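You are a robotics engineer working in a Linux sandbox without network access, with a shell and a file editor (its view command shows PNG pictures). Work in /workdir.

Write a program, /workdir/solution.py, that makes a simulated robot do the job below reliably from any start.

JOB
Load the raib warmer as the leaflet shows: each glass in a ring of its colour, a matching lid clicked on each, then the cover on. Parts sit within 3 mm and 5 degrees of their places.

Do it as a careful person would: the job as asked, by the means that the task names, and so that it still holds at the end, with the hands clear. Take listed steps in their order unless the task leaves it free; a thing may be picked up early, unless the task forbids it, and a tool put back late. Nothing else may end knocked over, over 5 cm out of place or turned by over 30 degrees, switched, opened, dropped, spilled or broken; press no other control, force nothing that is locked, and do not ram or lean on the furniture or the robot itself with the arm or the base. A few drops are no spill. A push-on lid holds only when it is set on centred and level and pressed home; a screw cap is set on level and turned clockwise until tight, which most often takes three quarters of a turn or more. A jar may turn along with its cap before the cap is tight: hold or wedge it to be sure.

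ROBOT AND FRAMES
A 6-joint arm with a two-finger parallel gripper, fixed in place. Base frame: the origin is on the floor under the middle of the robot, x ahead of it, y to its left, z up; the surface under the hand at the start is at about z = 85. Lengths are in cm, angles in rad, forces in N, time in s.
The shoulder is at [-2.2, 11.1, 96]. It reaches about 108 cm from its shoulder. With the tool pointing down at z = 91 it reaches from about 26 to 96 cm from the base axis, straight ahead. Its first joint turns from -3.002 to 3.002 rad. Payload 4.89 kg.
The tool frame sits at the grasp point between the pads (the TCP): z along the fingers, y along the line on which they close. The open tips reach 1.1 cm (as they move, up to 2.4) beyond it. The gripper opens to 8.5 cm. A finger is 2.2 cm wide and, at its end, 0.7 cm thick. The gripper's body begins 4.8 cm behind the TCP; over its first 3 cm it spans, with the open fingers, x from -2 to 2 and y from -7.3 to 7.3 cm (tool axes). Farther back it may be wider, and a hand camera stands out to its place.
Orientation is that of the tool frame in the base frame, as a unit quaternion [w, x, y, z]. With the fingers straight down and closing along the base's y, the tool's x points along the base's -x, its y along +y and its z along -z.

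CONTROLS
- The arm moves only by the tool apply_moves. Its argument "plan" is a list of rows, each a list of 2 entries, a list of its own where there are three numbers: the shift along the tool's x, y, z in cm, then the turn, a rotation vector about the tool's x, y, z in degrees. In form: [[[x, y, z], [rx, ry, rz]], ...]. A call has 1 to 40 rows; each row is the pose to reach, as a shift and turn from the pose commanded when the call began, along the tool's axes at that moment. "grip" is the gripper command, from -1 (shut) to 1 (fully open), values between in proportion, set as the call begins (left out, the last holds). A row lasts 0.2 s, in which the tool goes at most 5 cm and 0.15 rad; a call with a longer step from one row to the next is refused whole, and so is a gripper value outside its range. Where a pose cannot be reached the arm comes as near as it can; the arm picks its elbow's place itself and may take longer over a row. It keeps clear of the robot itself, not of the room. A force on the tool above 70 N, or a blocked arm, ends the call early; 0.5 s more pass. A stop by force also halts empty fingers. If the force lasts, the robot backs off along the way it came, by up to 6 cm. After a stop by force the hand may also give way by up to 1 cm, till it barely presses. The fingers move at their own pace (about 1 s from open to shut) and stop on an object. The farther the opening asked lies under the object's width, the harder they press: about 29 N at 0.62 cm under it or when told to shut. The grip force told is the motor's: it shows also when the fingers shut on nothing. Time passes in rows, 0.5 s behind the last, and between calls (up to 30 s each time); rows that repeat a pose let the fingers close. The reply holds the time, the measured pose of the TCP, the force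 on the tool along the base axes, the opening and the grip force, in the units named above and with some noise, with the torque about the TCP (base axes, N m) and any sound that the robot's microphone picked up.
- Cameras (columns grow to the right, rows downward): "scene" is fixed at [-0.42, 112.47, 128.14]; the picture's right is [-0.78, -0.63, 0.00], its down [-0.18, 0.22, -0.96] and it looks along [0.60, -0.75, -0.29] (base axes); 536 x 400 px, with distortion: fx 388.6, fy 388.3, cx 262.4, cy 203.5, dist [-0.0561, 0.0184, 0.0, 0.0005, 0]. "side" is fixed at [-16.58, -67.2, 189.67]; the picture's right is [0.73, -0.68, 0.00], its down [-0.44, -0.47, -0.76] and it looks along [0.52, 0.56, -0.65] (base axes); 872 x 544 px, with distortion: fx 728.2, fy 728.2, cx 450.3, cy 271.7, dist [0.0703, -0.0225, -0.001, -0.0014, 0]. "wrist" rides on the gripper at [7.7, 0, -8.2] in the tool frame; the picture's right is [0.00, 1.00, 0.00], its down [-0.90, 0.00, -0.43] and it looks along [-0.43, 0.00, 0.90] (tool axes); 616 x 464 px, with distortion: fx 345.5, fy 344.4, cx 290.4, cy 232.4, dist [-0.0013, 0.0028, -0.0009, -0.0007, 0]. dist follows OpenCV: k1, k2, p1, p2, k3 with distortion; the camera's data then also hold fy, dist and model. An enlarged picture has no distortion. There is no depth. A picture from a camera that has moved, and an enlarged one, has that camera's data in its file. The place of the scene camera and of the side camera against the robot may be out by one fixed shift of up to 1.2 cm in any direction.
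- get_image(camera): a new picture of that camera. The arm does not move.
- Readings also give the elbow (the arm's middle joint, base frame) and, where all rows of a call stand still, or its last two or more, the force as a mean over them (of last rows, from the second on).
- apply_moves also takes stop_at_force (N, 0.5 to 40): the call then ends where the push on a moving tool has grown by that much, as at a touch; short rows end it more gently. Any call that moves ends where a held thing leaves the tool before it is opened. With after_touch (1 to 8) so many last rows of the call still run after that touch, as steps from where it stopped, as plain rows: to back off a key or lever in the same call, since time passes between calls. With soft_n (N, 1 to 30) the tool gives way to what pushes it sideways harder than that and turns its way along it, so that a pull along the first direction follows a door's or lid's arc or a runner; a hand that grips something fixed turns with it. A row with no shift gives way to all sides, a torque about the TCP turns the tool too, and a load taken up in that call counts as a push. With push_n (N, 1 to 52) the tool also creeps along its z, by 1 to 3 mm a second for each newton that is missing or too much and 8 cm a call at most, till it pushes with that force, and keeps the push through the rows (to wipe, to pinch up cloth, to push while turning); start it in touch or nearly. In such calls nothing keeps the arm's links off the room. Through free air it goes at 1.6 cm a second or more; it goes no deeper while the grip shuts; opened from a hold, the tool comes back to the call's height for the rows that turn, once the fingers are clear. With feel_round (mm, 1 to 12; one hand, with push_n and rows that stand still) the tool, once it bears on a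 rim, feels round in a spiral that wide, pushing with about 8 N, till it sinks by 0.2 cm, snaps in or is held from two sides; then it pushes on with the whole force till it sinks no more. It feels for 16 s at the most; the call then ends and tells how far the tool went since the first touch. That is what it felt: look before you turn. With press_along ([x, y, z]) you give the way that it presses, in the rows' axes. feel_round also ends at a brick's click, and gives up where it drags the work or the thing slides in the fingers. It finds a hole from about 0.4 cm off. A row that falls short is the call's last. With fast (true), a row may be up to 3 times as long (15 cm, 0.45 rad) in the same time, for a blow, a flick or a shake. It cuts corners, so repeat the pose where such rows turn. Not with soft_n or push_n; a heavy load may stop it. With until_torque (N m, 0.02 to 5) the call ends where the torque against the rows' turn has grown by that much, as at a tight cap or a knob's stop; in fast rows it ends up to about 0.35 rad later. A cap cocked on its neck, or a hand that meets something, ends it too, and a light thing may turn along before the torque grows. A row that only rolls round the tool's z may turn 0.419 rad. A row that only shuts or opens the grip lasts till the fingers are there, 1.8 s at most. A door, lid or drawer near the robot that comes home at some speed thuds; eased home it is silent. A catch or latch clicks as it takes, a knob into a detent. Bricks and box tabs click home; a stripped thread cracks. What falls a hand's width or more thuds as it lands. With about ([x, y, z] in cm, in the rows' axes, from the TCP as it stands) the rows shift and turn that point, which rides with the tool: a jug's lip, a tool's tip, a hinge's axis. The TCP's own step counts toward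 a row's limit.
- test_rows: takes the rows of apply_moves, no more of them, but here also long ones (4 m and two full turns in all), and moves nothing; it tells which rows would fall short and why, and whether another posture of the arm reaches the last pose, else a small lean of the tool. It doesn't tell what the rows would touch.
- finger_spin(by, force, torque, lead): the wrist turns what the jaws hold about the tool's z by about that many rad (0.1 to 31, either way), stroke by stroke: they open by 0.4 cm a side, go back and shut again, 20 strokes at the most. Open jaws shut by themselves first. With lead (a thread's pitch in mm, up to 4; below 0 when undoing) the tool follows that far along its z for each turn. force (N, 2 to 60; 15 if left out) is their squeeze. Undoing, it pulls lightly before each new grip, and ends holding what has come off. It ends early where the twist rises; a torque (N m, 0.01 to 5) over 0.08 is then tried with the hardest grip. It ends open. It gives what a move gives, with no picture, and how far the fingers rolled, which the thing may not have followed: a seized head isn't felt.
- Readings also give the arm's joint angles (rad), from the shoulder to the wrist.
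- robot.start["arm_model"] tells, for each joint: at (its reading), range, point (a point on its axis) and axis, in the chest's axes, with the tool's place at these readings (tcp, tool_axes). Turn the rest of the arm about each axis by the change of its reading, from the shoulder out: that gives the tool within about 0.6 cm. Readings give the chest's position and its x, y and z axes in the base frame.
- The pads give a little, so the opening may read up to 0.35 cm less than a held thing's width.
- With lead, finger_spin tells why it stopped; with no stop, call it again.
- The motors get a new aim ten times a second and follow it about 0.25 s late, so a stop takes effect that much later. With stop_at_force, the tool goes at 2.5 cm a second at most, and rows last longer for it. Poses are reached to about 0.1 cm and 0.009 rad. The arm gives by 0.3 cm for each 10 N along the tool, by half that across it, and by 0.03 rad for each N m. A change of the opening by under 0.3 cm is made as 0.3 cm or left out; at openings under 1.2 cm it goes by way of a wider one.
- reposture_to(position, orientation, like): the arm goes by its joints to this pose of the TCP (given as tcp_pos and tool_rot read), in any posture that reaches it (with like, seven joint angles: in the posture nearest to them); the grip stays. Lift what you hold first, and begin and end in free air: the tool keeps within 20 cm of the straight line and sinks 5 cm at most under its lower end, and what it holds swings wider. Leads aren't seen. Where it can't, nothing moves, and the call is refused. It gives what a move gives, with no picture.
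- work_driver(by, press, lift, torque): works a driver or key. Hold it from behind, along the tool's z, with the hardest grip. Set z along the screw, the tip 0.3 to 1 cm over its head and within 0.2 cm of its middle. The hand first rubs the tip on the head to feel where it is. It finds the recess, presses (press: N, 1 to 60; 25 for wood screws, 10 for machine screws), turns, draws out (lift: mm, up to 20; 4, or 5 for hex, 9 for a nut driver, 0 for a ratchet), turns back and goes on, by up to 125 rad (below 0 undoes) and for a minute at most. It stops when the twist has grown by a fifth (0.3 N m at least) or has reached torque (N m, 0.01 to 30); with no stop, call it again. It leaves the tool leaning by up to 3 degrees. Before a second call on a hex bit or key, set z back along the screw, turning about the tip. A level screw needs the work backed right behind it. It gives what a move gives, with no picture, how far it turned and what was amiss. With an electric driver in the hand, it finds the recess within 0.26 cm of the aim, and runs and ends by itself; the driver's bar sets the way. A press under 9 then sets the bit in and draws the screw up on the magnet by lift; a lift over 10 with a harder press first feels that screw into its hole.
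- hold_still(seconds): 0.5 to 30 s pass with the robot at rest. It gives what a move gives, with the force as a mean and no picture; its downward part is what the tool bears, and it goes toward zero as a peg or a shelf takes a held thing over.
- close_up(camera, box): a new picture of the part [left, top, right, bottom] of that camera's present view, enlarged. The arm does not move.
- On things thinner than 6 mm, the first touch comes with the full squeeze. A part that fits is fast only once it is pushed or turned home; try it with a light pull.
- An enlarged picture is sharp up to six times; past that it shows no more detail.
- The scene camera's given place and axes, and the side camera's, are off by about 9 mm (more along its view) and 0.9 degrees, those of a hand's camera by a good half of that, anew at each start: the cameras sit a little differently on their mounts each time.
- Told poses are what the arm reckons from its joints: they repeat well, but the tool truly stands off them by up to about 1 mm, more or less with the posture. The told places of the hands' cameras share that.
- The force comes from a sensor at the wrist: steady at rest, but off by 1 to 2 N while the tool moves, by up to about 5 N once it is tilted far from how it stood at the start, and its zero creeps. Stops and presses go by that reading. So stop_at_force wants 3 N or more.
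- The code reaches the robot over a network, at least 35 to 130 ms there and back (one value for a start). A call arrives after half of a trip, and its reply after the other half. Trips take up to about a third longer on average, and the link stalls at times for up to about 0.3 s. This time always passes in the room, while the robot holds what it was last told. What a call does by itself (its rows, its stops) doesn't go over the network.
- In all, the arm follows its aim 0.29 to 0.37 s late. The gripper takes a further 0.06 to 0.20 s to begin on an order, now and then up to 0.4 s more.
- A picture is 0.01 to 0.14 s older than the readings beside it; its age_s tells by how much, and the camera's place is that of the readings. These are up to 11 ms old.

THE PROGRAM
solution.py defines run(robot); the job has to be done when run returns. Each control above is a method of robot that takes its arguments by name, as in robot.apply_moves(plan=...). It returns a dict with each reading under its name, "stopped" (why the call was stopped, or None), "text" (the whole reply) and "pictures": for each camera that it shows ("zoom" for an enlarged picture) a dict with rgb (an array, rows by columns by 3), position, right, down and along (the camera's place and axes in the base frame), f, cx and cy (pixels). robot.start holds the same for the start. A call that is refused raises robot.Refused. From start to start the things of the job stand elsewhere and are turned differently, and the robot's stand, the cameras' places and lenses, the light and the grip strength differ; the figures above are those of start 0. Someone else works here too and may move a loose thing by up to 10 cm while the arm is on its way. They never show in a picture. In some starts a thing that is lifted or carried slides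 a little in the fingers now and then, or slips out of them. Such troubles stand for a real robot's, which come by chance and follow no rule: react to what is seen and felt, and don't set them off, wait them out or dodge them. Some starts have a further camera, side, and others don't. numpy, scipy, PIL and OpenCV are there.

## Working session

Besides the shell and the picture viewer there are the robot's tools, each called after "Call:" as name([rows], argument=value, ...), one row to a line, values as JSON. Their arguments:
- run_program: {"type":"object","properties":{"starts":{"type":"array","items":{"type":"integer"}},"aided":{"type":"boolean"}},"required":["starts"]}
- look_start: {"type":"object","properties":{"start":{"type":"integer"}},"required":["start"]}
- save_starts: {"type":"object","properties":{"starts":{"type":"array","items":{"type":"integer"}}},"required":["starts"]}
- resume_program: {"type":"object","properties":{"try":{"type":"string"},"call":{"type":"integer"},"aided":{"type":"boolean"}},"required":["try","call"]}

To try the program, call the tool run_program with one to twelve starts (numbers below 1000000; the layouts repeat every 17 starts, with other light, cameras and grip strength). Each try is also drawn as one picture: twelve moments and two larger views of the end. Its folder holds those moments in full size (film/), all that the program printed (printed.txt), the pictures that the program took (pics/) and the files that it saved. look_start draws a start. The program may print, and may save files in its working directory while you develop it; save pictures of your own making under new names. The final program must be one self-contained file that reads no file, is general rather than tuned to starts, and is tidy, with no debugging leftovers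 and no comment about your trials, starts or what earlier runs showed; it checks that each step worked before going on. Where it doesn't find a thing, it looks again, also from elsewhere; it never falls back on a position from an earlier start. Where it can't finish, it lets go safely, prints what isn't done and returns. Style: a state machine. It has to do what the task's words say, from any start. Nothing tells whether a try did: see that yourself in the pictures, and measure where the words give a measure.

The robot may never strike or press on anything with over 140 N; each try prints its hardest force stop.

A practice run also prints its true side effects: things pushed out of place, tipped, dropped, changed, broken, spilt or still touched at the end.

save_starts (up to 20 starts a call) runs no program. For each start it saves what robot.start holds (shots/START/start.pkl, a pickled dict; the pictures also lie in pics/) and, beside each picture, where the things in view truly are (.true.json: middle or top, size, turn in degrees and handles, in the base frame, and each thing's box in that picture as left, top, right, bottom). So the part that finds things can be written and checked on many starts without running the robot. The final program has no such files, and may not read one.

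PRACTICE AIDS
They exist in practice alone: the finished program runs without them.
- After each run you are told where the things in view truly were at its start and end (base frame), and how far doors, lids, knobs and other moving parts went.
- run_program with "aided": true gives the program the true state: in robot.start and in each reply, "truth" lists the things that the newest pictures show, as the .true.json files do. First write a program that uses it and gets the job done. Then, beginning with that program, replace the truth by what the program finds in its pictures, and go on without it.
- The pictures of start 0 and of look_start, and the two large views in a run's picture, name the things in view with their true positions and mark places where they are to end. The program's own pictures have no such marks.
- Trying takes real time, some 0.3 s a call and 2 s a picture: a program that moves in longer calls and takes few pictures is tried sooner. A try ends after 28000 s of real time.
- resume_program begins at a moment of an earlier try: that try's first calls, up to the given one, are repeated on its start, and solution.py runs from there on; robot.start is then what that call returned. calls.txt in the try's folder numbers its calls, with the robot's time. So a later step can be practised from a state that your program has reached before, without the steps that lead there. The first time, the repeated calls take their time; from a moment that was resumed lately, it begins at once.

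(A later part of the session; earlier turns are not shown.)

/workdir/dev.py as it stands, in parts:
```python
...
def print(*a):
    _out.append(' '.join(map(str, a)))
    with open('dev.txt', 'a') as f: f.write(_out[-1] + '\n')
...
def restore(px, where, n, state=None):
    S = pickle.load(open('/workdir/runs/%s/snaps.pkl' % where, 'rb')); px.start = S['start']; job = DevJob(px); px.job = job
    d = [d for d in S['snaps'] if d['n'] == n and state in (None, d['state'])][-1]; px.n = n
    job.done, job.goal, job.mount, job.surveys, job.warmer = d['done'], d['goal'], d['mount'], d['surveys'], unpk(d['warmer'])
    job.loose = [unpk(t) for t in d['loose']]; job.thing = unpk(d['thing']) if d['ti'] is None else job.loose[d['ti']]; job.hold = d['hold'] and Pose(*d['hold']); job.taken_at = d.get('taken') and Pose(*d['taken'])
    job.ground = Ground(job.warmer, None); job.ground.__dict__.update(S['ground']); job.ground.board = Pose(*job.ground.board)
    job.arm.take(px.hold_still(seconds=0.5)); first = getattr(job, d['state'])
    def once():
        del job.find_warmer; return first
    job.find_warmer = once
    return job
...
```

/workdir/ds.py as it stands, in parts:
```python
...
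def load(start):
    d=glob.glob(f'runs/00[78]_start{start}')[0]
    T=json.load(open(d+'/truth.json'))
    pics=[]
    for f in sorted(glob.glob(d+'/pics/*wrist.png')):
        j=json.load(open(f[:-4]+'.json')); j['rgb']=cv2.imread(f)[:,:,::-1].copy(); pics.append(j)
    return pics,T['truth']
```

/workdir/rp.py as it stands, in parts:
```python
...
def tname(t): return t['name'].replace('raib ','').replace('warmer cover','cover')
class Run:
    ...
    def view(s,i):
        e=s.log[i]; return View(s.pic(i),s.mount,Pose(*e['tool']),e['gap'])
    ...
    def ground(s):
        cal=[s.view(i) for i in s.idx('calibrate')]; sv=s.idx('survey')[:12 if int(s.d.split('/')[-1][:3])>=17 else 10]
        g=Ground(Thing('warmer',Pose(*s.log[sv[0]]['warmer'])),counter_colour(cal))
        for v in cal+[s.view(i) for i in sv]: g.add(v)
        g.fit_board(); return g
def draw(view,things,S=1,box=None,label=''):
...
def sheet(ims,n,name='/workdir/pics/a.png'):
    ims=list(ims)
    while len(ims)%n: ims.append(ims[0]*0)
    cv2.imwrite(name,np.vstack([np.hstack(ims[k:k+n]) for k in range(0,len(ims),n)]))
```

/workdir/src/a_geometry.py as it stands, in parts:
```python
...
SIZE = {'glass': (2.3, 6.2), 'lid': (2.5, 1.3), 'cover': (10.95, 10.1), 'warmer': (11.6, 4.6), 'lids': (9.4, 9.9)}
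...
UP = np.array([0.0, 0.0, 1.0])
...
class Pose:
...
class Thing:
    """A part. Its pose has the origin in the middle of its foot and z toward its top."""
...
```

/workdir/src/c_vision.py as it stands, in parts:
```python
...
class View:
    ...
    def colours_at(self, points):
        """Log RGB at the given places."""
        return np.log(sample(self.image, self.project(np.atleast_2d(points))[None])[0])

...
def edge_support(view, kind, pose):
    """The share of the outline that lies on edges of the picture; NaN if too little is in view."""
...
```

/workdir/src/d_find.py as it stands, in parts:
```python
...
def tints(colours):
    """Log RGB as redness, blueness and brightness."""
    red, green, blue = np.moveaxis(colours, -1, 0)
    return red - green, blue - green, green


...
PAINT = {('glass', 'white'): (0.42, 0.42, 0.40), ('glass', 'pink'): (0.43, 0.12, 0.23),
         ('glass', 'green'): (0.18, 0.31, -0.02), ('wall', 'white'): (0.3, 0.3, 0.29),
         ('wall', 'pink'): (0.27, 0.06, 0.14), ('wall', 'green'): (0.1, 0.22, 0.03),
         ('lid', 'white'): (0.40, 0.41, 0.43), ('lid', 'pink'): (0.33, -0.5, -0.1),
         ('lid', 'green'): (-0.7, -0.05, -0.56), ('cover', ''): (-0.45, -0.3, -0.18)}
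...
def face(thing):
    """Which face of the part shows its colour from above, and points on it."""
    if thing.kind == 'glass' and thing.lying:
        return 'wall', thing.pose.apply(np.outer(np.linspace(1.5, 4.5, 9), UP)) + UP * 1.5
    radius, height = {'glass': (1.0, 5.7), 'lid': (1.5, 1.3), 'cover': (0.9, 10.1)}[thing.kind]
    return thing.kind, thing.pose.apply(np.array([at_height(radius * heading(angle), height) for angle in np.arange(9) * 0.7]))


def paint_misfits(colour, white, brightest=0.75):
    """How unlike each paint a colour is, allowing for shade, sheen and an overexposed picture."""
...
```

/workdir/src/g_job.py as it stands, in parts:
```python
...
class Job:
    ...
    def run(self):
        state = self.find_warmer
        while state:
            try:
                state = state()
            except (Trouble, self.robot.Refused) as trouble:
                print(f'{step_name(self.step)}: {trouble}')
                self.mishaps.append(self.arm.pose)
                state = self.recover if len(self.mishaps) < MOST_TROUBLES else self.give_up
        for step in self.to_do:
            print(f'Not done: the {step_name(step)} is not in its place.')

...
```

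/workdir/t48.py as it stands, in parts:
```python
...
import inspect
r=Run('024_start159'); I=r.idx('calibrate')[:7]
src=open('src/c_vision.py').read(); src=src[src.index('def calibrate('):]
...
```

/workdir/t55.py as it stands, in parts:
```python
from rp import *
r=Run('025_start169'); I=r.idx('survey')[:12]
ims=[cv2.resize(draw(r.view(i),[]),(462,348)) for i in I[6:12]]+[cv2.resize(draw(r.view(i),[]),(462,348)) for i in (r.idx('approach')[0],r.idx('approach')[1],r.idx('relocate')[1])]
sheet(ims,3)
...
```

View /workdir/pics/a.png

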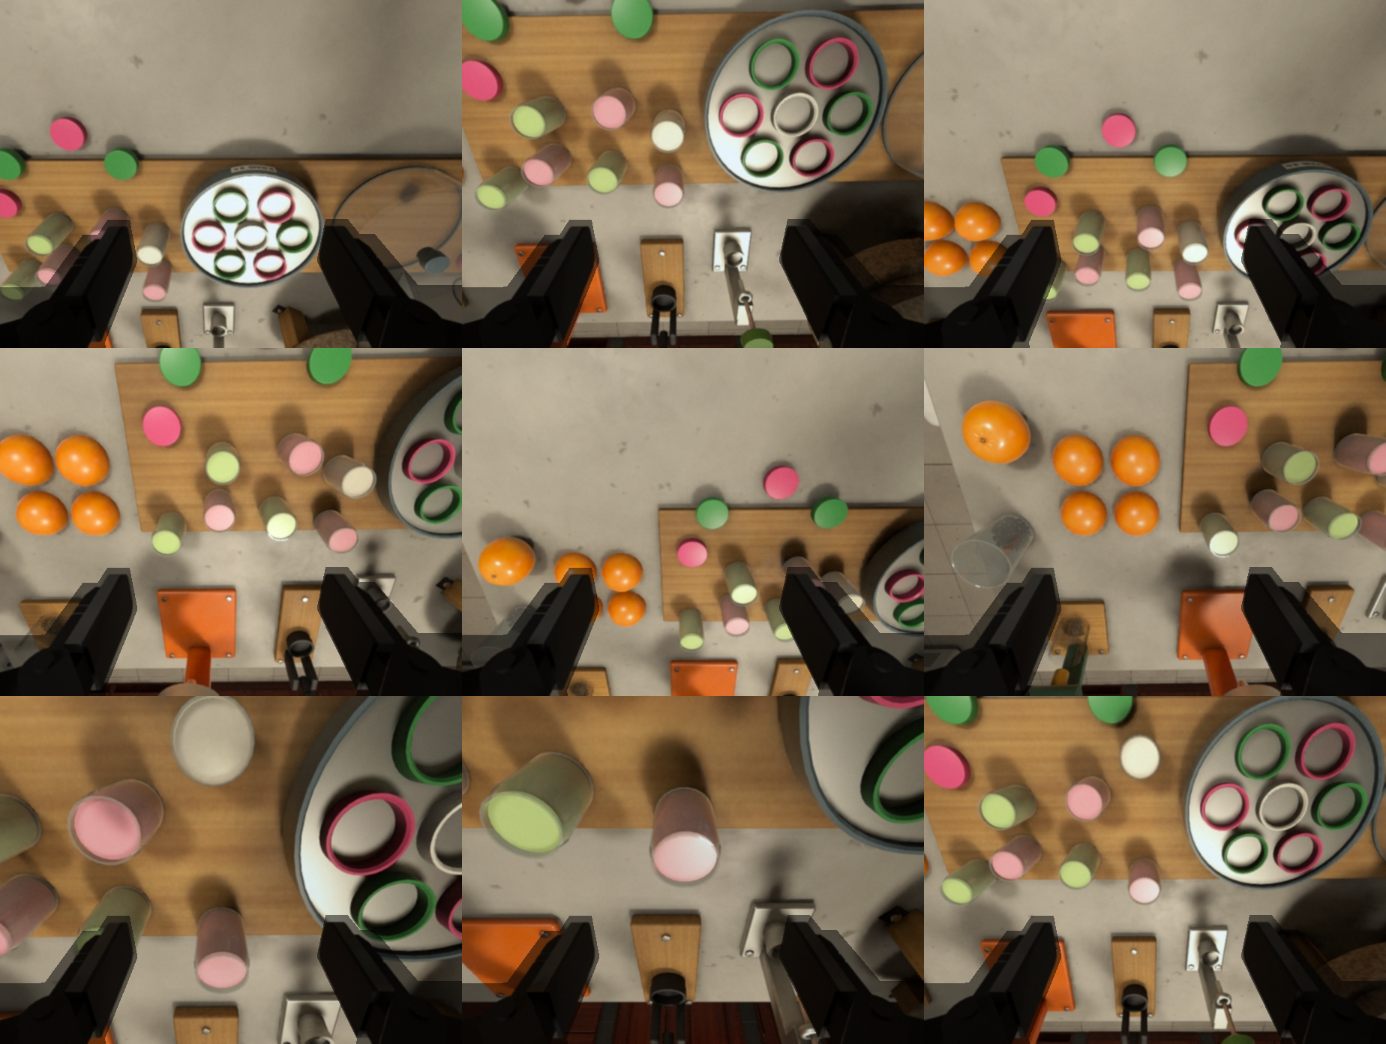

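```bash
cd /workdir && cat > t56.py <<'EOF'
"""colour data set: upright glasses and flat lids at their true places"""
from rp import *
import os
D=[]
for d in sorted(os.listdir('runs'))[::-1]:
    if d[:3] not in ('017','018','024','025') or d=='024_start159': continue
    if (sum(map(ord,d))%2)!=int(sys.argv[1]): continue
    r=Run(d); white=pickle.load(open(r.d+'/snaps.pkl','rb'))['ground']['white']
    for i,e in enumerate(r.log):
        if e['state'] in ('calibrate','find_warmer') or not e['truth']: continue
        v=None
        for t in e['truth']:
            n=tname(t)
            if ' ' not in n or t['tilt']>3: continue
            c,k=n.split(); 
            if k=='glass' and e['done']>=7 and t['centre'][2]>92: continue
            if e['state'] not in ('survey','relocate') and (e['thing'] is None or (k,c)!=e['thing'][:2] and d!='025_start169'): continue
            v=v or r.view(i)
            th=Thing(k,Pose(np.array(t['centre'])+[0,0.05,0.05]-UP*SIZE[k][1]/2,np.eye(3)),c)
            if e['state'] not in ('survey','relocate') and np.linalg.norm(th.middle-v.camera.position)>(25 if e['state'] in('approach','check') else 17): continue
            s=edge_support(v,k,th.pose)
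            if not s>0.35: continue
            cs=v.colours_at(face(th)[1])
            if np.isfinite(cs[:,0]).sum()<4: continue
            D.append(dict(run=d,i=i,state=e['state'],kind=k,colour=c,at=tuple(t['centre']),cs=cs,white=white,s=s,eye=v.camera.position-th.top))
pickle.dump(D,open('col%s.pkl'%sys.argv[1],'wb')); print(len(D))
EOF
(python3 t56.py 0 & python3 t56.py 1; wait)
cat > t57.py <<'EOF'
from rp import *
D=pickle.load(open('col0.pkl','rb'))+pickle.load(open('col1.pkl','rb'))
def one(d):
    m=paint_misfits(np.nanmedian(d['cs'],0),d['white'],.35); return {c:m[k,c] for k,c in m if k==d['kind']}
C=Counter()
for d in D:
    m=one(d); g=min(m,key=m.get); C[d['kind'],d['state'],d['colour'],g]+=1
for k in sorted(C): 
    if k[2]!=k[3]: print(k,C[k],'of',C[k]+C[k[:3]+(k[2],)])
ims=[]
for kind in ('glass','lid'):
  for ax in (0,1):
    im=np.full((600,690,3),40,np.uint8)
    for d in D:
        if d['kind']!=kind: continue
        r,b,g=tints(np.nanmedian(d['cs'],0)-d['white']); S=1000 if kind=='glass' else 300
        p=(int(260+r*S),int(300-b*S)) if ax==0 else (int(260+r*S),int(200-g*300))
        cv2.circle(im,p,1,{'white':(255,255,255),'pink':(200,100,255),'green':(0,255,0)}[d['colour']],-1)
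    ims.append(im)
sheet(ims,2)
EOF
python3 t57.py
```

```text
3965
3554
('glass', 'aim', 'green', 'white') 3 of 134
('glass', 'aim', 'pink', 'green') 1 of 139
('glass', 'aim', 'pink', 'white') 1 of 139
('glass', 'approach', 'green', 'white') 1 of 187
('glass', 'approach', 'pink', 'white') 6 of 193
('glass', 'approach', 'white', 'pink') 1 of 48
('glass', 'check', 'white', 'pink') 1 of 46
('glass', 'grip', 'green', 'white') 2 of 144
('glass', 'grip', 'pink', 'green') 4 of 152
('glass', 'grip', 'pink', 'white') 1 of 149
('glass', 'park', 'green', 'white') 3 of 12
('glass', 'park', 'pink', 'green') 3 of 14
('glass', 'park', 'pink', 'white') 2 of 13
('glass', 'relocate', 'green', 'white') 4 of 167
('glass', 'relocate', 'pink', 'white') 7 of 197
('glass', 'relocate', 'white', 'pink') 1 of 48
('glass', 'survey', 'green', 'white') 71 of 820
('glass', 'survey', 'pink', 'white') 23 of 767
('glass', 'survey', 'white', 'pink') 10 of 351
('lid', 'aim', 'green', 'white') 2 of 121
('lid', 'grip', 'green', 'white') 6 of 117
('lid', 'grip', 'pink', 'white') 6 of 120
('lid', 'grip', 'white', 'green') 1 of 38
('lid', 'survey', 'green', 'white') 2 of 976
('lid', 'survey', 'pink', 'white') 2 of 954
```

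View /workdir/pics/a.png

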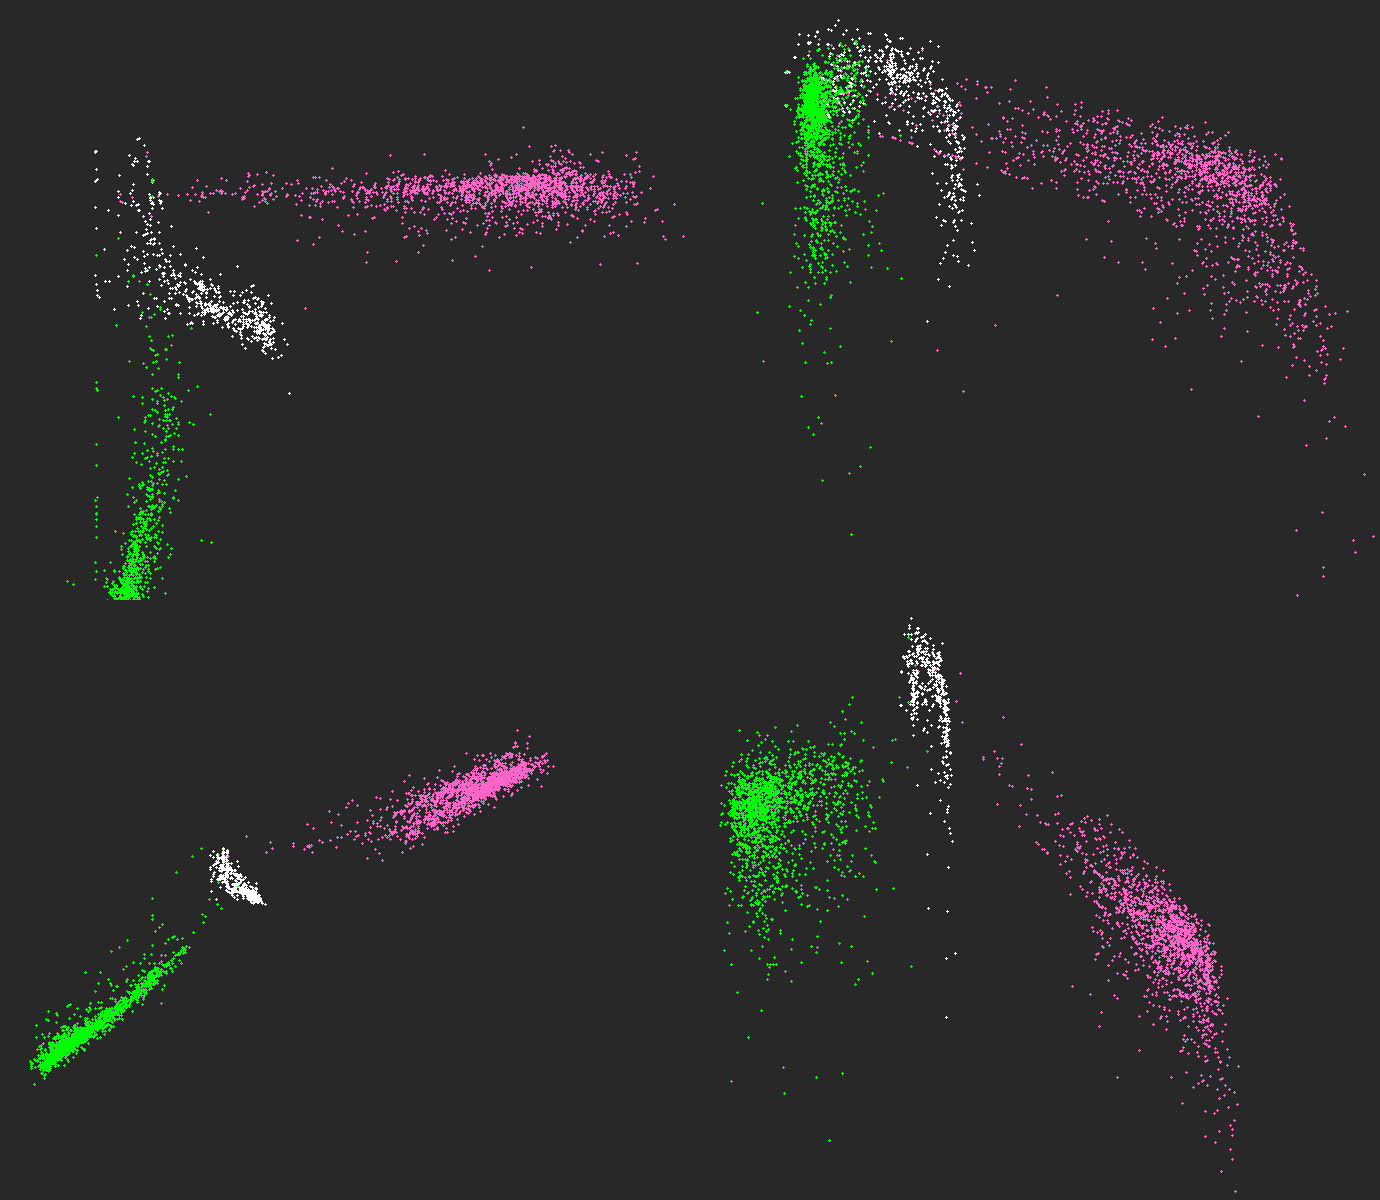

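```bash
cd /workdir && cat > t58.py <<'EOF'
from rp import *
from collections import defaultdict
D=pickle.load(open('col0.pkl','rb'))+pickle.load(open('col1.pkl','rb'))
CS=('white','pink','green')
def table(gmax,smax,cg,cs,cgp=None):
    gain,sheen=(v.reshape(-1,1) for v in np.meshgrid(np.arange(-0.9,gmax,0.05),np.arange(0,smax,0.06)))
    T={k:gain+np.log((1-sheen)*np.exp(p)+sheen*1.3) for k,p in PAINT.items()}
    pen=cg*np.maximum(-gain[:,0],0)+(cg if cgp is None else cgp)*np.maximum(gain[:,0],0)+cs*sheen[:,0]
    return T,pen
def misf(tb):
    T,pen=tb; M=[]
    for d in D:
        c=np.nanmedian(d['cs'],0)
        M.append([np.min(np.linalg.norm(np.minimum(d['white']+T[d['kind'],k],np.log(263))-c,axis=1)+pen) for k in CS])
    return np.array(M)
Y=np.array([CS.index(d['colour']) for d in D]); K=np.array([d['kind'] for d in D])
for name,tb in dict(old=table(.35,.5,.06,.08),wide=table(.75,.5,.06,.08),w2=table(.9,.7,.06,.08,.02),w3=table(.9,.7,.06,.04,.02),w4=table(.9,.5,.06,.04,.0),w5=table(.9,.8,.1,.02,.01)).items():
    M=misf(tb); t=M[np.arange(len(Y)),Y]; O=M.copy(); O[np.arange(len(Y)),Y]=9; mg=O.min(1)-t; ok=M.min(1)<0.1
    print(name)
    for k in ('glass','lid'):
      for y in range(3):
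        s=(K==k)&(Y==y); print('  ',k,CS[y],'n',s.sum(),'unfit %.3f'%(1-ok[s].mean()),'margin q(0,.003,.01,.05,.25,.5)',np.quantile(mg[s&ok],[0,.003,.01,.05,.25,.5]).round(3).tolist(),'misfit q.5,.95',np.quantile(t[s],[.5,.95]).round(3).tolist())
EOF
python3 t58.py
```

```text
old
   glass white n 588 unfit 0.039 margin q(0,.003,.01,.05,.25,.5) [-0.029, -0.012, -0.001, 0.009, 0.052, 0.081] misfit q.5,.95 [0.038, 0.095]
   glass pink n 1630 unfit 0.040 margin q(0,.003,.01,.05,.25,.5) [-0.075, -0.041, -0.003, 0.044, 0.102, 0.151] misfit q.5,.95 [0.043, 0.099]
   glass green n 1599 unfit 0.015 margin q(0,.003,.01,.05,.25,.5) [-0.125, -0.096, -0.063, 0.001, 0.143, 0.187] misfit q.5,.95 [0.039, 0.098]
   lid white n 458 unfit 0.153 margin q(0,.003,.01,.05,.25,.5) [0.058, 0.067, 0.083, 0.101, 0.177, 0.209] misfit q.5,.95 [0.034, 0.141]
   lid pink n 1604 unfit 0.052 margin q(0,.003,.01,.05,.25,.5) [-0.304, 0.084, 0.173, 0.3, 0.425, 0.511] misfit q.5,.95 [0.047, 0.103]
   lid green n 1640 unfit 0.045 margin q(0,.003,.01,.05,.25,.5) [-0.534, 0.132, 0.149, 0.225, 0.387, 0.463] misfit q.5,.95 [0.047, 0.097]
wide
   glass white n 588 unfit 0.039 margin q(0,.003,.01,.05,.25,.5) [-0.029, -0.012, -0.007, 0.009, 0.031, 0.075] misfit q.5,.95 [0.038, 0.095]
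   glass pink n 1630 unfit 0.039 margin q(0,.003,.01,.05,.25,.5) [-0.075, -0.036, -0.003, 0.044, 0.101, 0.151] misfit q.5,.95 [0.043, 0.098]
   glass green n 1599 unfit 0.015 margin q(0,.003,.01,.05,.25,.5) [-0.095, -0.081, -0.042, 0.001, 0.143, 0.187] misfit q.5,.95 [0.039, 0.096]
   lid white n 458 unfit 0.153 margin q(0,.003,.01,.05,.25,.5) [0.033, 0.039, 0.041, 0.049, 0.066, 0.124] misfit q.5,.95 [0.034, 0.141]
   lid pink n 1604 unfit 0.050 margin q(0,.003,.01,.05,.25,.5) [-0.052, 0.075, 0.165, 0.299, 0.424, 0.511] misfit q.5,.95 [0.047, 0.1]
   lid green n 1640 unfit 0.045 margin q(0,.003,.01,.05,.25,.5) [-0.142, 0.132, 0.149, 0.225, 0.387, 0.463] misfit q.5,.95 [0.047, 0.097]
w2
   glass white n 588 unfit 0.039 margin q(0,.003,.01,.05,.25,.5) [-0.039, -0.018, -0.015, -0.001, 0.017, 0.063] misfit q.5,.95 [0.037, 0.094]
   glass pink n 1630 unfit 0.039 margin q(0,.003,.01,.05,.25,.5) [-0.056, -0.028, 0.004, 0.046, 0.103, 0.151] misfit q.5,.95 [0.043, 0.098]
   glass green n 1599 unfit 0.014 margin q(0,.003,.01,.05,.25,.5) [-0.076, -0.067, -0.032, 0.011, 0.145, 0.188] misfit q.5,.95 [0.037, 0.09]
   lid white n 458 unfit 0.144 margin q(0,.003,.01,.05,.25,.5) [0.01, 0.015, 0.016, 0.02, 0.035, 0.087] misfit q.5,.95 [0.034, 0.141]
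   lid pink n 1604 unfit 0.049 margin q(0,.003,.01,.05,.25,.5) [-0.024, 0.08, 0.154, 0.302, 0.426, 0.511] misfit q.5,.95 [0.045, 0.099]
   lid green n 1640 unfit 0.044 margin q(0,.003,.01,.05,.25,.5) [-0.091, 0.132, 0.15, 0.225, 0.388, 0.466] misfit q.5,.95 [0.046, 0.096]
w3
   glass white n 588 unfit 0.037 margin q(0,.003,.01,.05,.25,.5) [-0.039, -0.021, -0.015, 0.001, 0.013, 0.049] misfit q.5,.95 [0.034, 0.093]
   glass pink n 1630 unfit 0.031 margin q(0,.003,.01,.05,.25,.5) [-0.035, -0.019, 0.008, 0.047, 0.108, 0.155] misfit q.5,.95 [0.04, 0.089]
   glass green n 1599 unfit 0.009 margin q(0,.003,.01,.05,.25,.5) [-0.05, -0.044, -0.011, 0.026, 0.15, 0.19] misfit q.5,.95 [0.035, 0.075]
   lid white n 458 unfit 0.144 margin q(0,.003,.01,.05,.25,.5) [0.0, 0.001, 0.003, 0.013, 0.023, 0.069] misfit q.5,.95 [0.03, 0.141]
   lid pink n 1604 unfit 0.035 margin q(0,.003,.01,.05,.25,.5) [-0.015, 0.095, 0.156, 0.298, 0.427, 0.513] misfit q.5,.95 [0.042, 0.093]
   lid green n 1640 unfit 0.040 margin q(0,.003,.01,.05,.25,.5) [-0.065, 0.144, 0.163, 0.238, 0.391, 0.465] misfit q.5,.95 [0.043, 0.09]
w4
   glass white n 588 unfit 0.031 margin q(0,.003,.01,.05,.25,.5) [-0.044, -0.025, -0.02, -0.005, 0.006, 0.055] misfit q.5,.95 [0.034, 0.093]
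   glass pink n 1630 unfit 0.033 margin q(0,.003,.01,.05,.25,.5) [-0.06, -0.026, 0.009, 0.05, 0.108, 0.155] misfit q.5,.95 [0.04, 0.09]
   glass green n 1599 unfit 0.011 margin q(0,.003,.01,.05,.25,.5) [-0.064, -0.053, -0.016, 0.022, 0.151, 0.19] misfit q.5,.95 [0.034, 0.079]
   lid white n 458 unfit 0.124 margin q(0,.003,.01,.05,.25,.5) [-0.027, -0.009, -0.008, 0.0, 0.011, 0.072] misfit q.5,.95 [0.03, 0.139]
   lid pink n 1604 unfit 0.033 margin q(0,.003,.01,.05,.25,.5) [-0.002, 0.1, 0.16, 0.297, 0.427, 0.514] misfit q.5,.95 [0.041, 0.092]
   lid green n 1640 unfit 0.040 margin q(0,.003,.01,.05,.25,.5) [-0.111, 0.144, 0.163, 0.238, 0.391, 0.466] misfit q.5,.95 [0.042, 0.09]
w5
   glass white n 588 unfit 0.034 margin q(0,.003,.01,.05,.25,.5) [-0.041, -0.028, -0.019, -0.005, 0.005, 0.022] misfit q.5,.95 [0.036, 0.093]
   glass pink n 1630 unfit 0.055 margin q(0,.003,.01,.05,.25,.5) [-0.021, -0.001, 0.011, 0.054, 0.114, 0.161] misfit q.5,.95 [0.041, 0.103]
   glass green n 1599 unfit 0.023 margin q(0,.003,.01,.05,.25,.5) [-0.034, -0.018, -0.004, 0.04, 0.161, 0.2] misfit q.5,.95 [0.035, 0.084]
   lid white n 458 unfit 0.133 margin q(0,.003,.01,.05,.25,.5) [-0.03, -0.015, -0.014, -0.004, 0.01, 0.034] misfit q.5,.95 [0.03, 0.14]
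   lid pink n 1604 unfit 0.043 margin q(0,.003,.01,.05,.25,.5) [-0.007, 0.099, 0.17, 0.312, 0.444, 0.529] misfit q.5,.95 [0.042, 0.094]
   lid green n 1640 unfit 0.046 margin q(0,.003,.01,.05,.25,.5) [-0.014, 0.138, 0.187, 0.261, 0.416, 0.494] misfit q.5,.95 [0.043, 0.097]
```

```bash
cd /workdir && cat > t59.py <<'EOF'
exec(open('t58.py').read().split('for name,tb')[0])
C=np.array([np.exp(np.nanmedian(d['cs'],0)) for d in D])
for name,tb in dict(wide=table(.75,.5,.06,.08),w3=table(.9,.7,.06,.04,.02)).items():
  M=misf(tb); t=M[np.arange(len(Y)),Y]; O=M.copy(); O[np.arange(len(Y)),Y]=9; mg=O.min(1)-t; ok=M.min(1)<0.15
  print(name)
  for j in np.argsort(mg+9*~ok)[:32]:
    d=D[j]; print(d['run'],d['i'],d['state'],d['kind'],d['colour'],C[j].round(),np.exp(d['white']).round(),M[j].round(3).tolist(),'s%.2f'%d['s'])
  break
for y in range(3):
    s=(K=='glass')&(Y==y); print(CS[y],'darkest',np.quantile(C[s].min(1),[.05,.25,.5,.75,.9,.95]),'middle',np.quantile(np.median(C[s],1),[.05,.25,.5,.75,.9,.95]))
for st in ('survey','relocate','approach','grip','aim','check'):
    s=np.array([d['state']==st for d in D])&(K=='glass'); print(st,[np.quantile(mg[s&(Y==y)],[.02,.1,.25,.5]).round(3).tolist() for y in range(3)], 'unfit',(t[s]>.12).mean().round(2))
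EOF
python3 t59.py
```

```text
wide
018_start142 100 aim lid green [200. 185. 159.] [183. 157. 129.] [0.084, 0.333, 0.226] s0.41
018_start146 69 grip lid pink [222. 196. 204.] [157. 141. 126.] [0.111, 0.228, 0.323] s0.84
017_start122 98 grip lid green [252. 258. 262.] [168. 150. 131.] [0.065, 0.115, 0.169] s0.73
025_start169 19 survey glass green [235. 242. 203.] [164. 154. 134.] [0.07, 0.169, 0.164] s0.52
025_start169 86 survey glass green [235. 243. 201.] [164. 154. 134.] [0.069, 0.173, 0.155] s0.64
024_start162 17 survey glass green [234. 240. 218.] [164. 151. 139.] [0.09, 0.166, 0.175] s0.77
025_start169 88 survey glass green [224. 230. 191.] [164. 154. 134.] [0.068, 0.206, 0.153] s0.58
024_start162 18 survey glass green [233. 240. 211.] [164. 151. 139.] [0.081, 0.18, 0.164] s0.71
017_start127 55 park glass green [166. 157. 128.] [210. 185. 156.] [0.093, 0.232, 0.173] s0.94
017_start123 36 approach glass pink [215. 188. 177.] [191. 170. 144.] [0.115, 0.193, 0.235] s0.50
018_start149 47 grip glass pink [155. 126. 108.] [226. 192. 165.] [0.092, 0.167, 0.191] s0.86
025_start175 19 survey glass green [238. 238. 196.] [171. 152. 133.] [0.092, 0.173, 0.163] s0.81
017_start123 18 survey glass green [236. 235. 195.] [191. 170. 144.] [0.103, 0.154, 0.173] s0.53
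024_start162 19 survey glass pink [227. 199. 193.] [164. 151. 139.] [0.061, 0.13, 0.198] s0.51
018_start145 17 survey glass green [249. 244. 203.] [182. 159. 135.] [0.054, 0.12, 0.12] s0.76
024_start157 82 grip lid green [226. 230. 196.] [191. 163. 139.] [0.138, 0.245, 0.201] s0.67
025_start169 24 approach glass pink [227. 202. 194.] [164. 154. 134.] [0.093, 0.155, 0.231] s0.51
017_start123 25 survey lid green [231. 236. 212.] [191. 170. 144.] [0.131, 0.207, 0.191] s0.62
025_start169 177 survey glass pink [227. 211. 203.] [164. 154. 134.] [0.103, 0.162, 0.242] s0.37
017_start123 31 survey glass green [226. 222. 179.] [191. 170. 144.] [0.086, 0.196, 0.144] s0.54
024_start161 55 park glass green [167. 162. 132.] [195. 174. 151.] [0.097, 0.236, 0.152] s0.87
024_start163 74 grip lid pink [216. 164. 164.] [158. 143. 122.] [0.147, 0.203, 0.373] s0.39
017_start132 19 survey glass green [242. 225. 178.] [182. 157. 133.] [0.065, 0.166, 0.12] s0.47
017_start123 136 grip lid green [185. 190. 159.] [191. 170. 144.] [0.118, 0.403, 0.173] s0.66
025_start169 151 survey glass green [237. 247. 196.] [164. 154. 134.] [0.076, 0.192, 0.129] s0.47
017_start129 74 grip lid pink [263. 262. 262.] [190. 170. 147.] [0.017, 0.069, 0.083] s0.40
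017_start123 19 survey glass green [228. 225. 180.] [191. 170. 144.] [0.091, 0.195, 0.142] s0.54
017_start123 17 survey glass green [241. 240. 202.] [191. 170. 144.] [0.097, 0.135, 0.148] s0.49
025_start169 149 survey glass pink [226. 218. 210.] [164. 154. 134.] [0.119, 0.168, 0.252] s0.45
025_start169 83 survey glass pink [229. 213. 207.] [164. 154. 134.] [0.107, 0.152, 0.247] s0.40
025_start174 17 survey glass green [198. 188. 156.] [168. 147. 132.] [0.08, 0.218, 0.124] s0.78
025_start166 18 survey glass green [242. 240. 188.] [168. 148. 128.] [0.086, 0.188, 0.128] s0.54
white darkest [126.38 173.73 199.13 220.61 241.2  254.81] middle [152.42 203.9  230.96 247.3  262.11 262.56]
pink darkest [ 99.43 140.55 163.22 179.53 201.56 215.94] middle [104.94 146.75 169.1  186.51 207.69 222.38]
green darkest [ 81.97 116.35 132.99 149.8  172.59 186.  ] middle [129.   179.35 203.28 222.34 242.26 257.41]
survey [[-0.012, 0.009, 0.024, 0.064], [-0.009, 0.055, 0.095, 0.139], [-0.041, 0.013, 0.141, 0.186]] unfit 0.02
relocate [[-0.0, 0.011, 0.026, 0.052], [-0.007, 0.042, 0.083, 0.122], [0.007, 0.094, 0.162, 0.194]] unfit 0.01
approach [[0.008, 0.019, 0.052, 0.1], [-0.007, 0.04, 0.093, 0.139], [0.033, 0.067, 0.114, 0.157]] unfit 0.01
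grip [[0.032, 0.071, 0.078, 0.1], [-0.046, 0.149, 0.188, 0.209], [0.036, 0.091, 0.163, 0.201]] unfit 0.04
aim [[0.053, 0.075, 0.092, 0.107], [0.03, 0.074, 0.14, 0.188], [0.004, 0.096, 0.142, 0.189]] unfit 0.03
check [[0.003, 0.008, 0.02, 0.056], [0.031, 0.077, 0.107, 0.149], [0.097, 0.148, 0.168, 0.181]] unfit 0.0
```

```bash
cd /workdir && cat > t60.py <<'EOF'
exec(open('t58.py').read().split('for name,tb')[0])
import itertools
C=np.array([np.exp(np.nanmedian(d['cs'],0)) for d in D])
def misf2(tb,cd):
    T,pen=tb; M=[]; dims=np.array([0,-.05,-.1,-.15])
    for d,c in zip(D,np.log(C)):
        M.append([np.min(np.linalg.norm(np.minimum(d['white']+T[d['kind'],k],np.log(263)+dims[:,None,None])-c,axis=2)+pen-cd*dims[:,None]) for k in CS])
    return np.array(M)
G=defaultdict(list)
for j,d in enumerate(D):
    if d['state'] in('survey','relocate') and d['s']>.5: G[d['run'],d['at'],d['state'],d['i']//15 if d['state']=='relocate' else d['i']//20].append(j)
for name,M in dict(old=misf(table(.35,.5,.06,.08)),wide=misf2(table(.75,.5,.06,.08),.1),w3=misf2(table(.9,.7,.06,.04,.02),.1),w6=misf2(table(.9,.5,.06,.08,.03),.05)).items():
  t=M[np.arange(len(Y)),Y]; O=M.copy(); O[np.arange(len(Y)),Y]=9; mg=O.min(1)-t; ok=M.min(1)<0.12
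  print(name)
  for k in ('glass','lid'):
    for y in range(3):
        s=(K==k)&(Y==y); gm=[]
        for js in G.values():
            if K[js[0]]!=k or Y[js[0]]!=y: continue
            for sub in itertools.combinations(js[:6],min(2,len(js))):
                m=M[list(sub)]; e=np.median(m,0) if name=='old' else np.minimum(m-m.min(1,keepdims=True),.15).sum(0)
                gm.append(np.delete(e,y).min()-e[y])
        gm=np.array(gm)
        print('  ',k,CS[y],'single',np.quantile(mg[s&ok],[0,.003,.01,.05,.25,.5]).round(3).tolist(),'pairs',len(gm),'wrong',(gm<0).sum(),np.quantile(gm,[0,.01,.05,.25]).round(3).tolist())
  if name=='w6':
    for j in np.argsort(mg+9*~ok)[:14]:
        d=D[j]; print(d['run'],d['i'],d['state'],d['kind'],d['colour'],C[j].round(),np.exp(d['white']).round(),M[j].round(3).tolist(),'s%.2f'%d['s'])
ims=[]
for run,i in (('018_start149',47),('017_start127',55),('024_start161',55),('017_start123',36),('018_start146',69),('017_start122',98)):
    r=Run(run); ims.append(cv2.resize(draw(r.view(i),[]),(462,348)))
sheet(ims,3)
EOF
python3 t60.py
```

```text
old
   glass white single [-0.029, -0.012, -0.001, 0.009, 0.05, 0.08] pairs 565 wrong 5 [-0.016, 0.004, 0.012, 0.045]
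   glass pink single [-0.078, -0.059, -0.023, 0.031, 0.1, 0.15] pairs 1004 wrong 3 [-0.023, 0.02, 0.059, 0.102]
   glass green single [-0.125, -0.096, -0.07, -0.001, 0.142, 0.186] pairs 1239 wrong 5 [-0.06, 0.029, 0.062, 0.123]
   lid white single [0.054, 0.06, 0.077, 0.1, 0.173, 0.208] pairs 298 wrong 0 [0.051, 0.083, 0.115, 0.18]
   lid pink single [-0.304, 0.07, 0.141, 0.284, 0.419, 0.51] pairs 1132 wrong 1 [-0.09, 0.169, 0.282, 0.416]
   lid green single [-0.534, 0.118, 0.145, 0.222, 0.384, 0.463] pairs 1346 wrong 1 [-0.113, 0.163, 0.282, 0.382]
wide
   glass white single [-0.007, -0.0, 0.002, 0.009, 0.026, 0.06] pairs 565 wrong 0 [0.009, 0.015, 0.029, 0.057]
   glass pink single [-0.075, -0.01, 0.004, 0.058, 0.112, 0.159] pairs 1004 wrong 2 [-0.009, 0.075, 0.132, 0.216]
   glass green single [-0.081, -0.03, -0.021, 0.017, 0.143, 0.187] pairs 1239 wrong 2 [-0.014, 0.088, 0.135, 0.202]
   lid white single [0.036, 0.039, 0.046, 0.049, 0.061, 0.081] pairs 298 wrong 0 [0.045, 0.062, 0.085, 0.115]
   lid pink single [-0.052, 0.032, 0.132, 0.291, 0.431, 0.511] pairs 1132 wrong 0 [0.093, 0.15, 0.15, 0.3]
   lid green single [-0.142, 0.038, 0.143, 0.221, 0.382, 0.463] pairs 1346 wrong 1 [-0.062, 0.15, 0.289, 0.3]
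w3
   glass white single [-0.02, -0.01, -0.007, 0.0, 0.01, 0.037] pairs 565 wrong 8 [-0.01, -0.001, 0.007, 0.021]
   glass pink single [-0.035, -0.003, 0.016, 0.065, 0.116, 0.161] pairs 1004 wrong 1 [-0.003, 0.089, 0.14, 0.222]
   glass green single [-0.045, -0.008, -0.003, 0.038, 0.151, 0.19] pairs 1239 wrong 1 [-0.002, 0.117, 0.148, 0.219]
   lid white single [-0.007, -0.002, 0.008, 0.015, 0.019, 0.036] pairs 298 wrong 0 [0.011, 0.017, 0.028, 0.04]
   lid pink single [-0.015, 0.063, 0.155, 0.3, 0.437, 0.515] pairs 1132 wrong 0 [0.12, 0.15, 0.15, 0.3]
   lid green single [-0.065, 0.032, 0.157, 0.23, 0.386, 0.465] pairs 1346 wrong 1 [-0.018, 0.15, 0.3, 0.3]
w6
   glass white single [-0.011, -0.005, -0.003, 0.003, 0.016, 0.048] pairs 565 wrong 1 [-0.001, 0.005, 0.012, 0.033]
   glass pink single [-0.075, -0.005, 0.011, 0.061, 0.115, 0.161] pairs 1004 wrong 2 [-0.005, 0.086, 0.136, 0.22]
   glass green single [-0.081, -0.029, -0.012, 0.024, 0.146, 0.188] pairs 1239 wrong 1 [-0.002, 0.1, 0.147, 0.211]
   lid white single [0.015, 0.019, 0.022, 0.024, 0.033, 0.056] pairs 298 wrong 0 [0.023, 0.035, 0.051, 0.068]
   lid pink single [-0.027, 0.046, 0.143, 0.296, 0.434, 0.514] pairs 1132 wrong 0 [0.1, 0.15, 0.15, 0.3]
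   lid green single [-0.136, 0.051, 0.143, 0.222, 0.383, 0.464] pairs 1346 wrong 1 [-0.03, 0.15, 0.291, 0.3]
018_start142 100 aim lid green [200. 185. 159.] [183. 157. 129.] [0.084, 0.199, 0.22] s0.41
017_start127 55 park glass green [166. 157. 128.] [210. 185. 156.] [0.093, 0.232, 0.173] s0.94
018_start149 47 grip glass pink [155. 126. 108.] [226. 192. 165.] [0.092, 0.167, 0.191] s0.86
024_start161 55 park glass green [167. 162. 132.] [195. 174. 151.] [0.097, 0.236, 0.152] s0.87
017_start123 136 grip lid green [185. 190. 159.] [191. 170. 144.] [0.118, 0.283, 0.17] s0.66
017_start122 98 grip lid green [252. 258. 262.] [168. 150. 131.] [0.057, 0.085, 0.107] s0.73
025_start174 17 survey glass green [198. 188. 156.] [168. 147. 132.] [0.08, 0.199, 0.124] s0.78
017_start121 65 aim glass green [126. 118.  94.] [168. 149. 128.] [0.097, 0.233, 0.132] s0.77
018_start145 17 survey glass green [249. 244. 203.] [182. 159. 135.] [0.014, 0.098, 0.046] s0.76
017_start123 25 survey lid green [231. 236. 212.] [191. 170. 144.] [0.04, 0.111, 0.071] s0.62
018_start146 57 grip glass green [148. 143. 116.] [157. 141. 126.] [0.086, 0.224, 0.114] s0.66
024_start164 53 grip lid pink [262. 255. 253.] [188. 163. 140.] [0.037, 0.064, 0.088] s0.63
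017_start129 74 grip lid pink [263. 262. 262.] [190. 170. 147.] [0.012, 0.039, 0.057] s0.40
018_start151 36 approach glass green [193. 180. 137.] [164. 139. 116.] [0.089, 0.225, 0.113] s0.53
```

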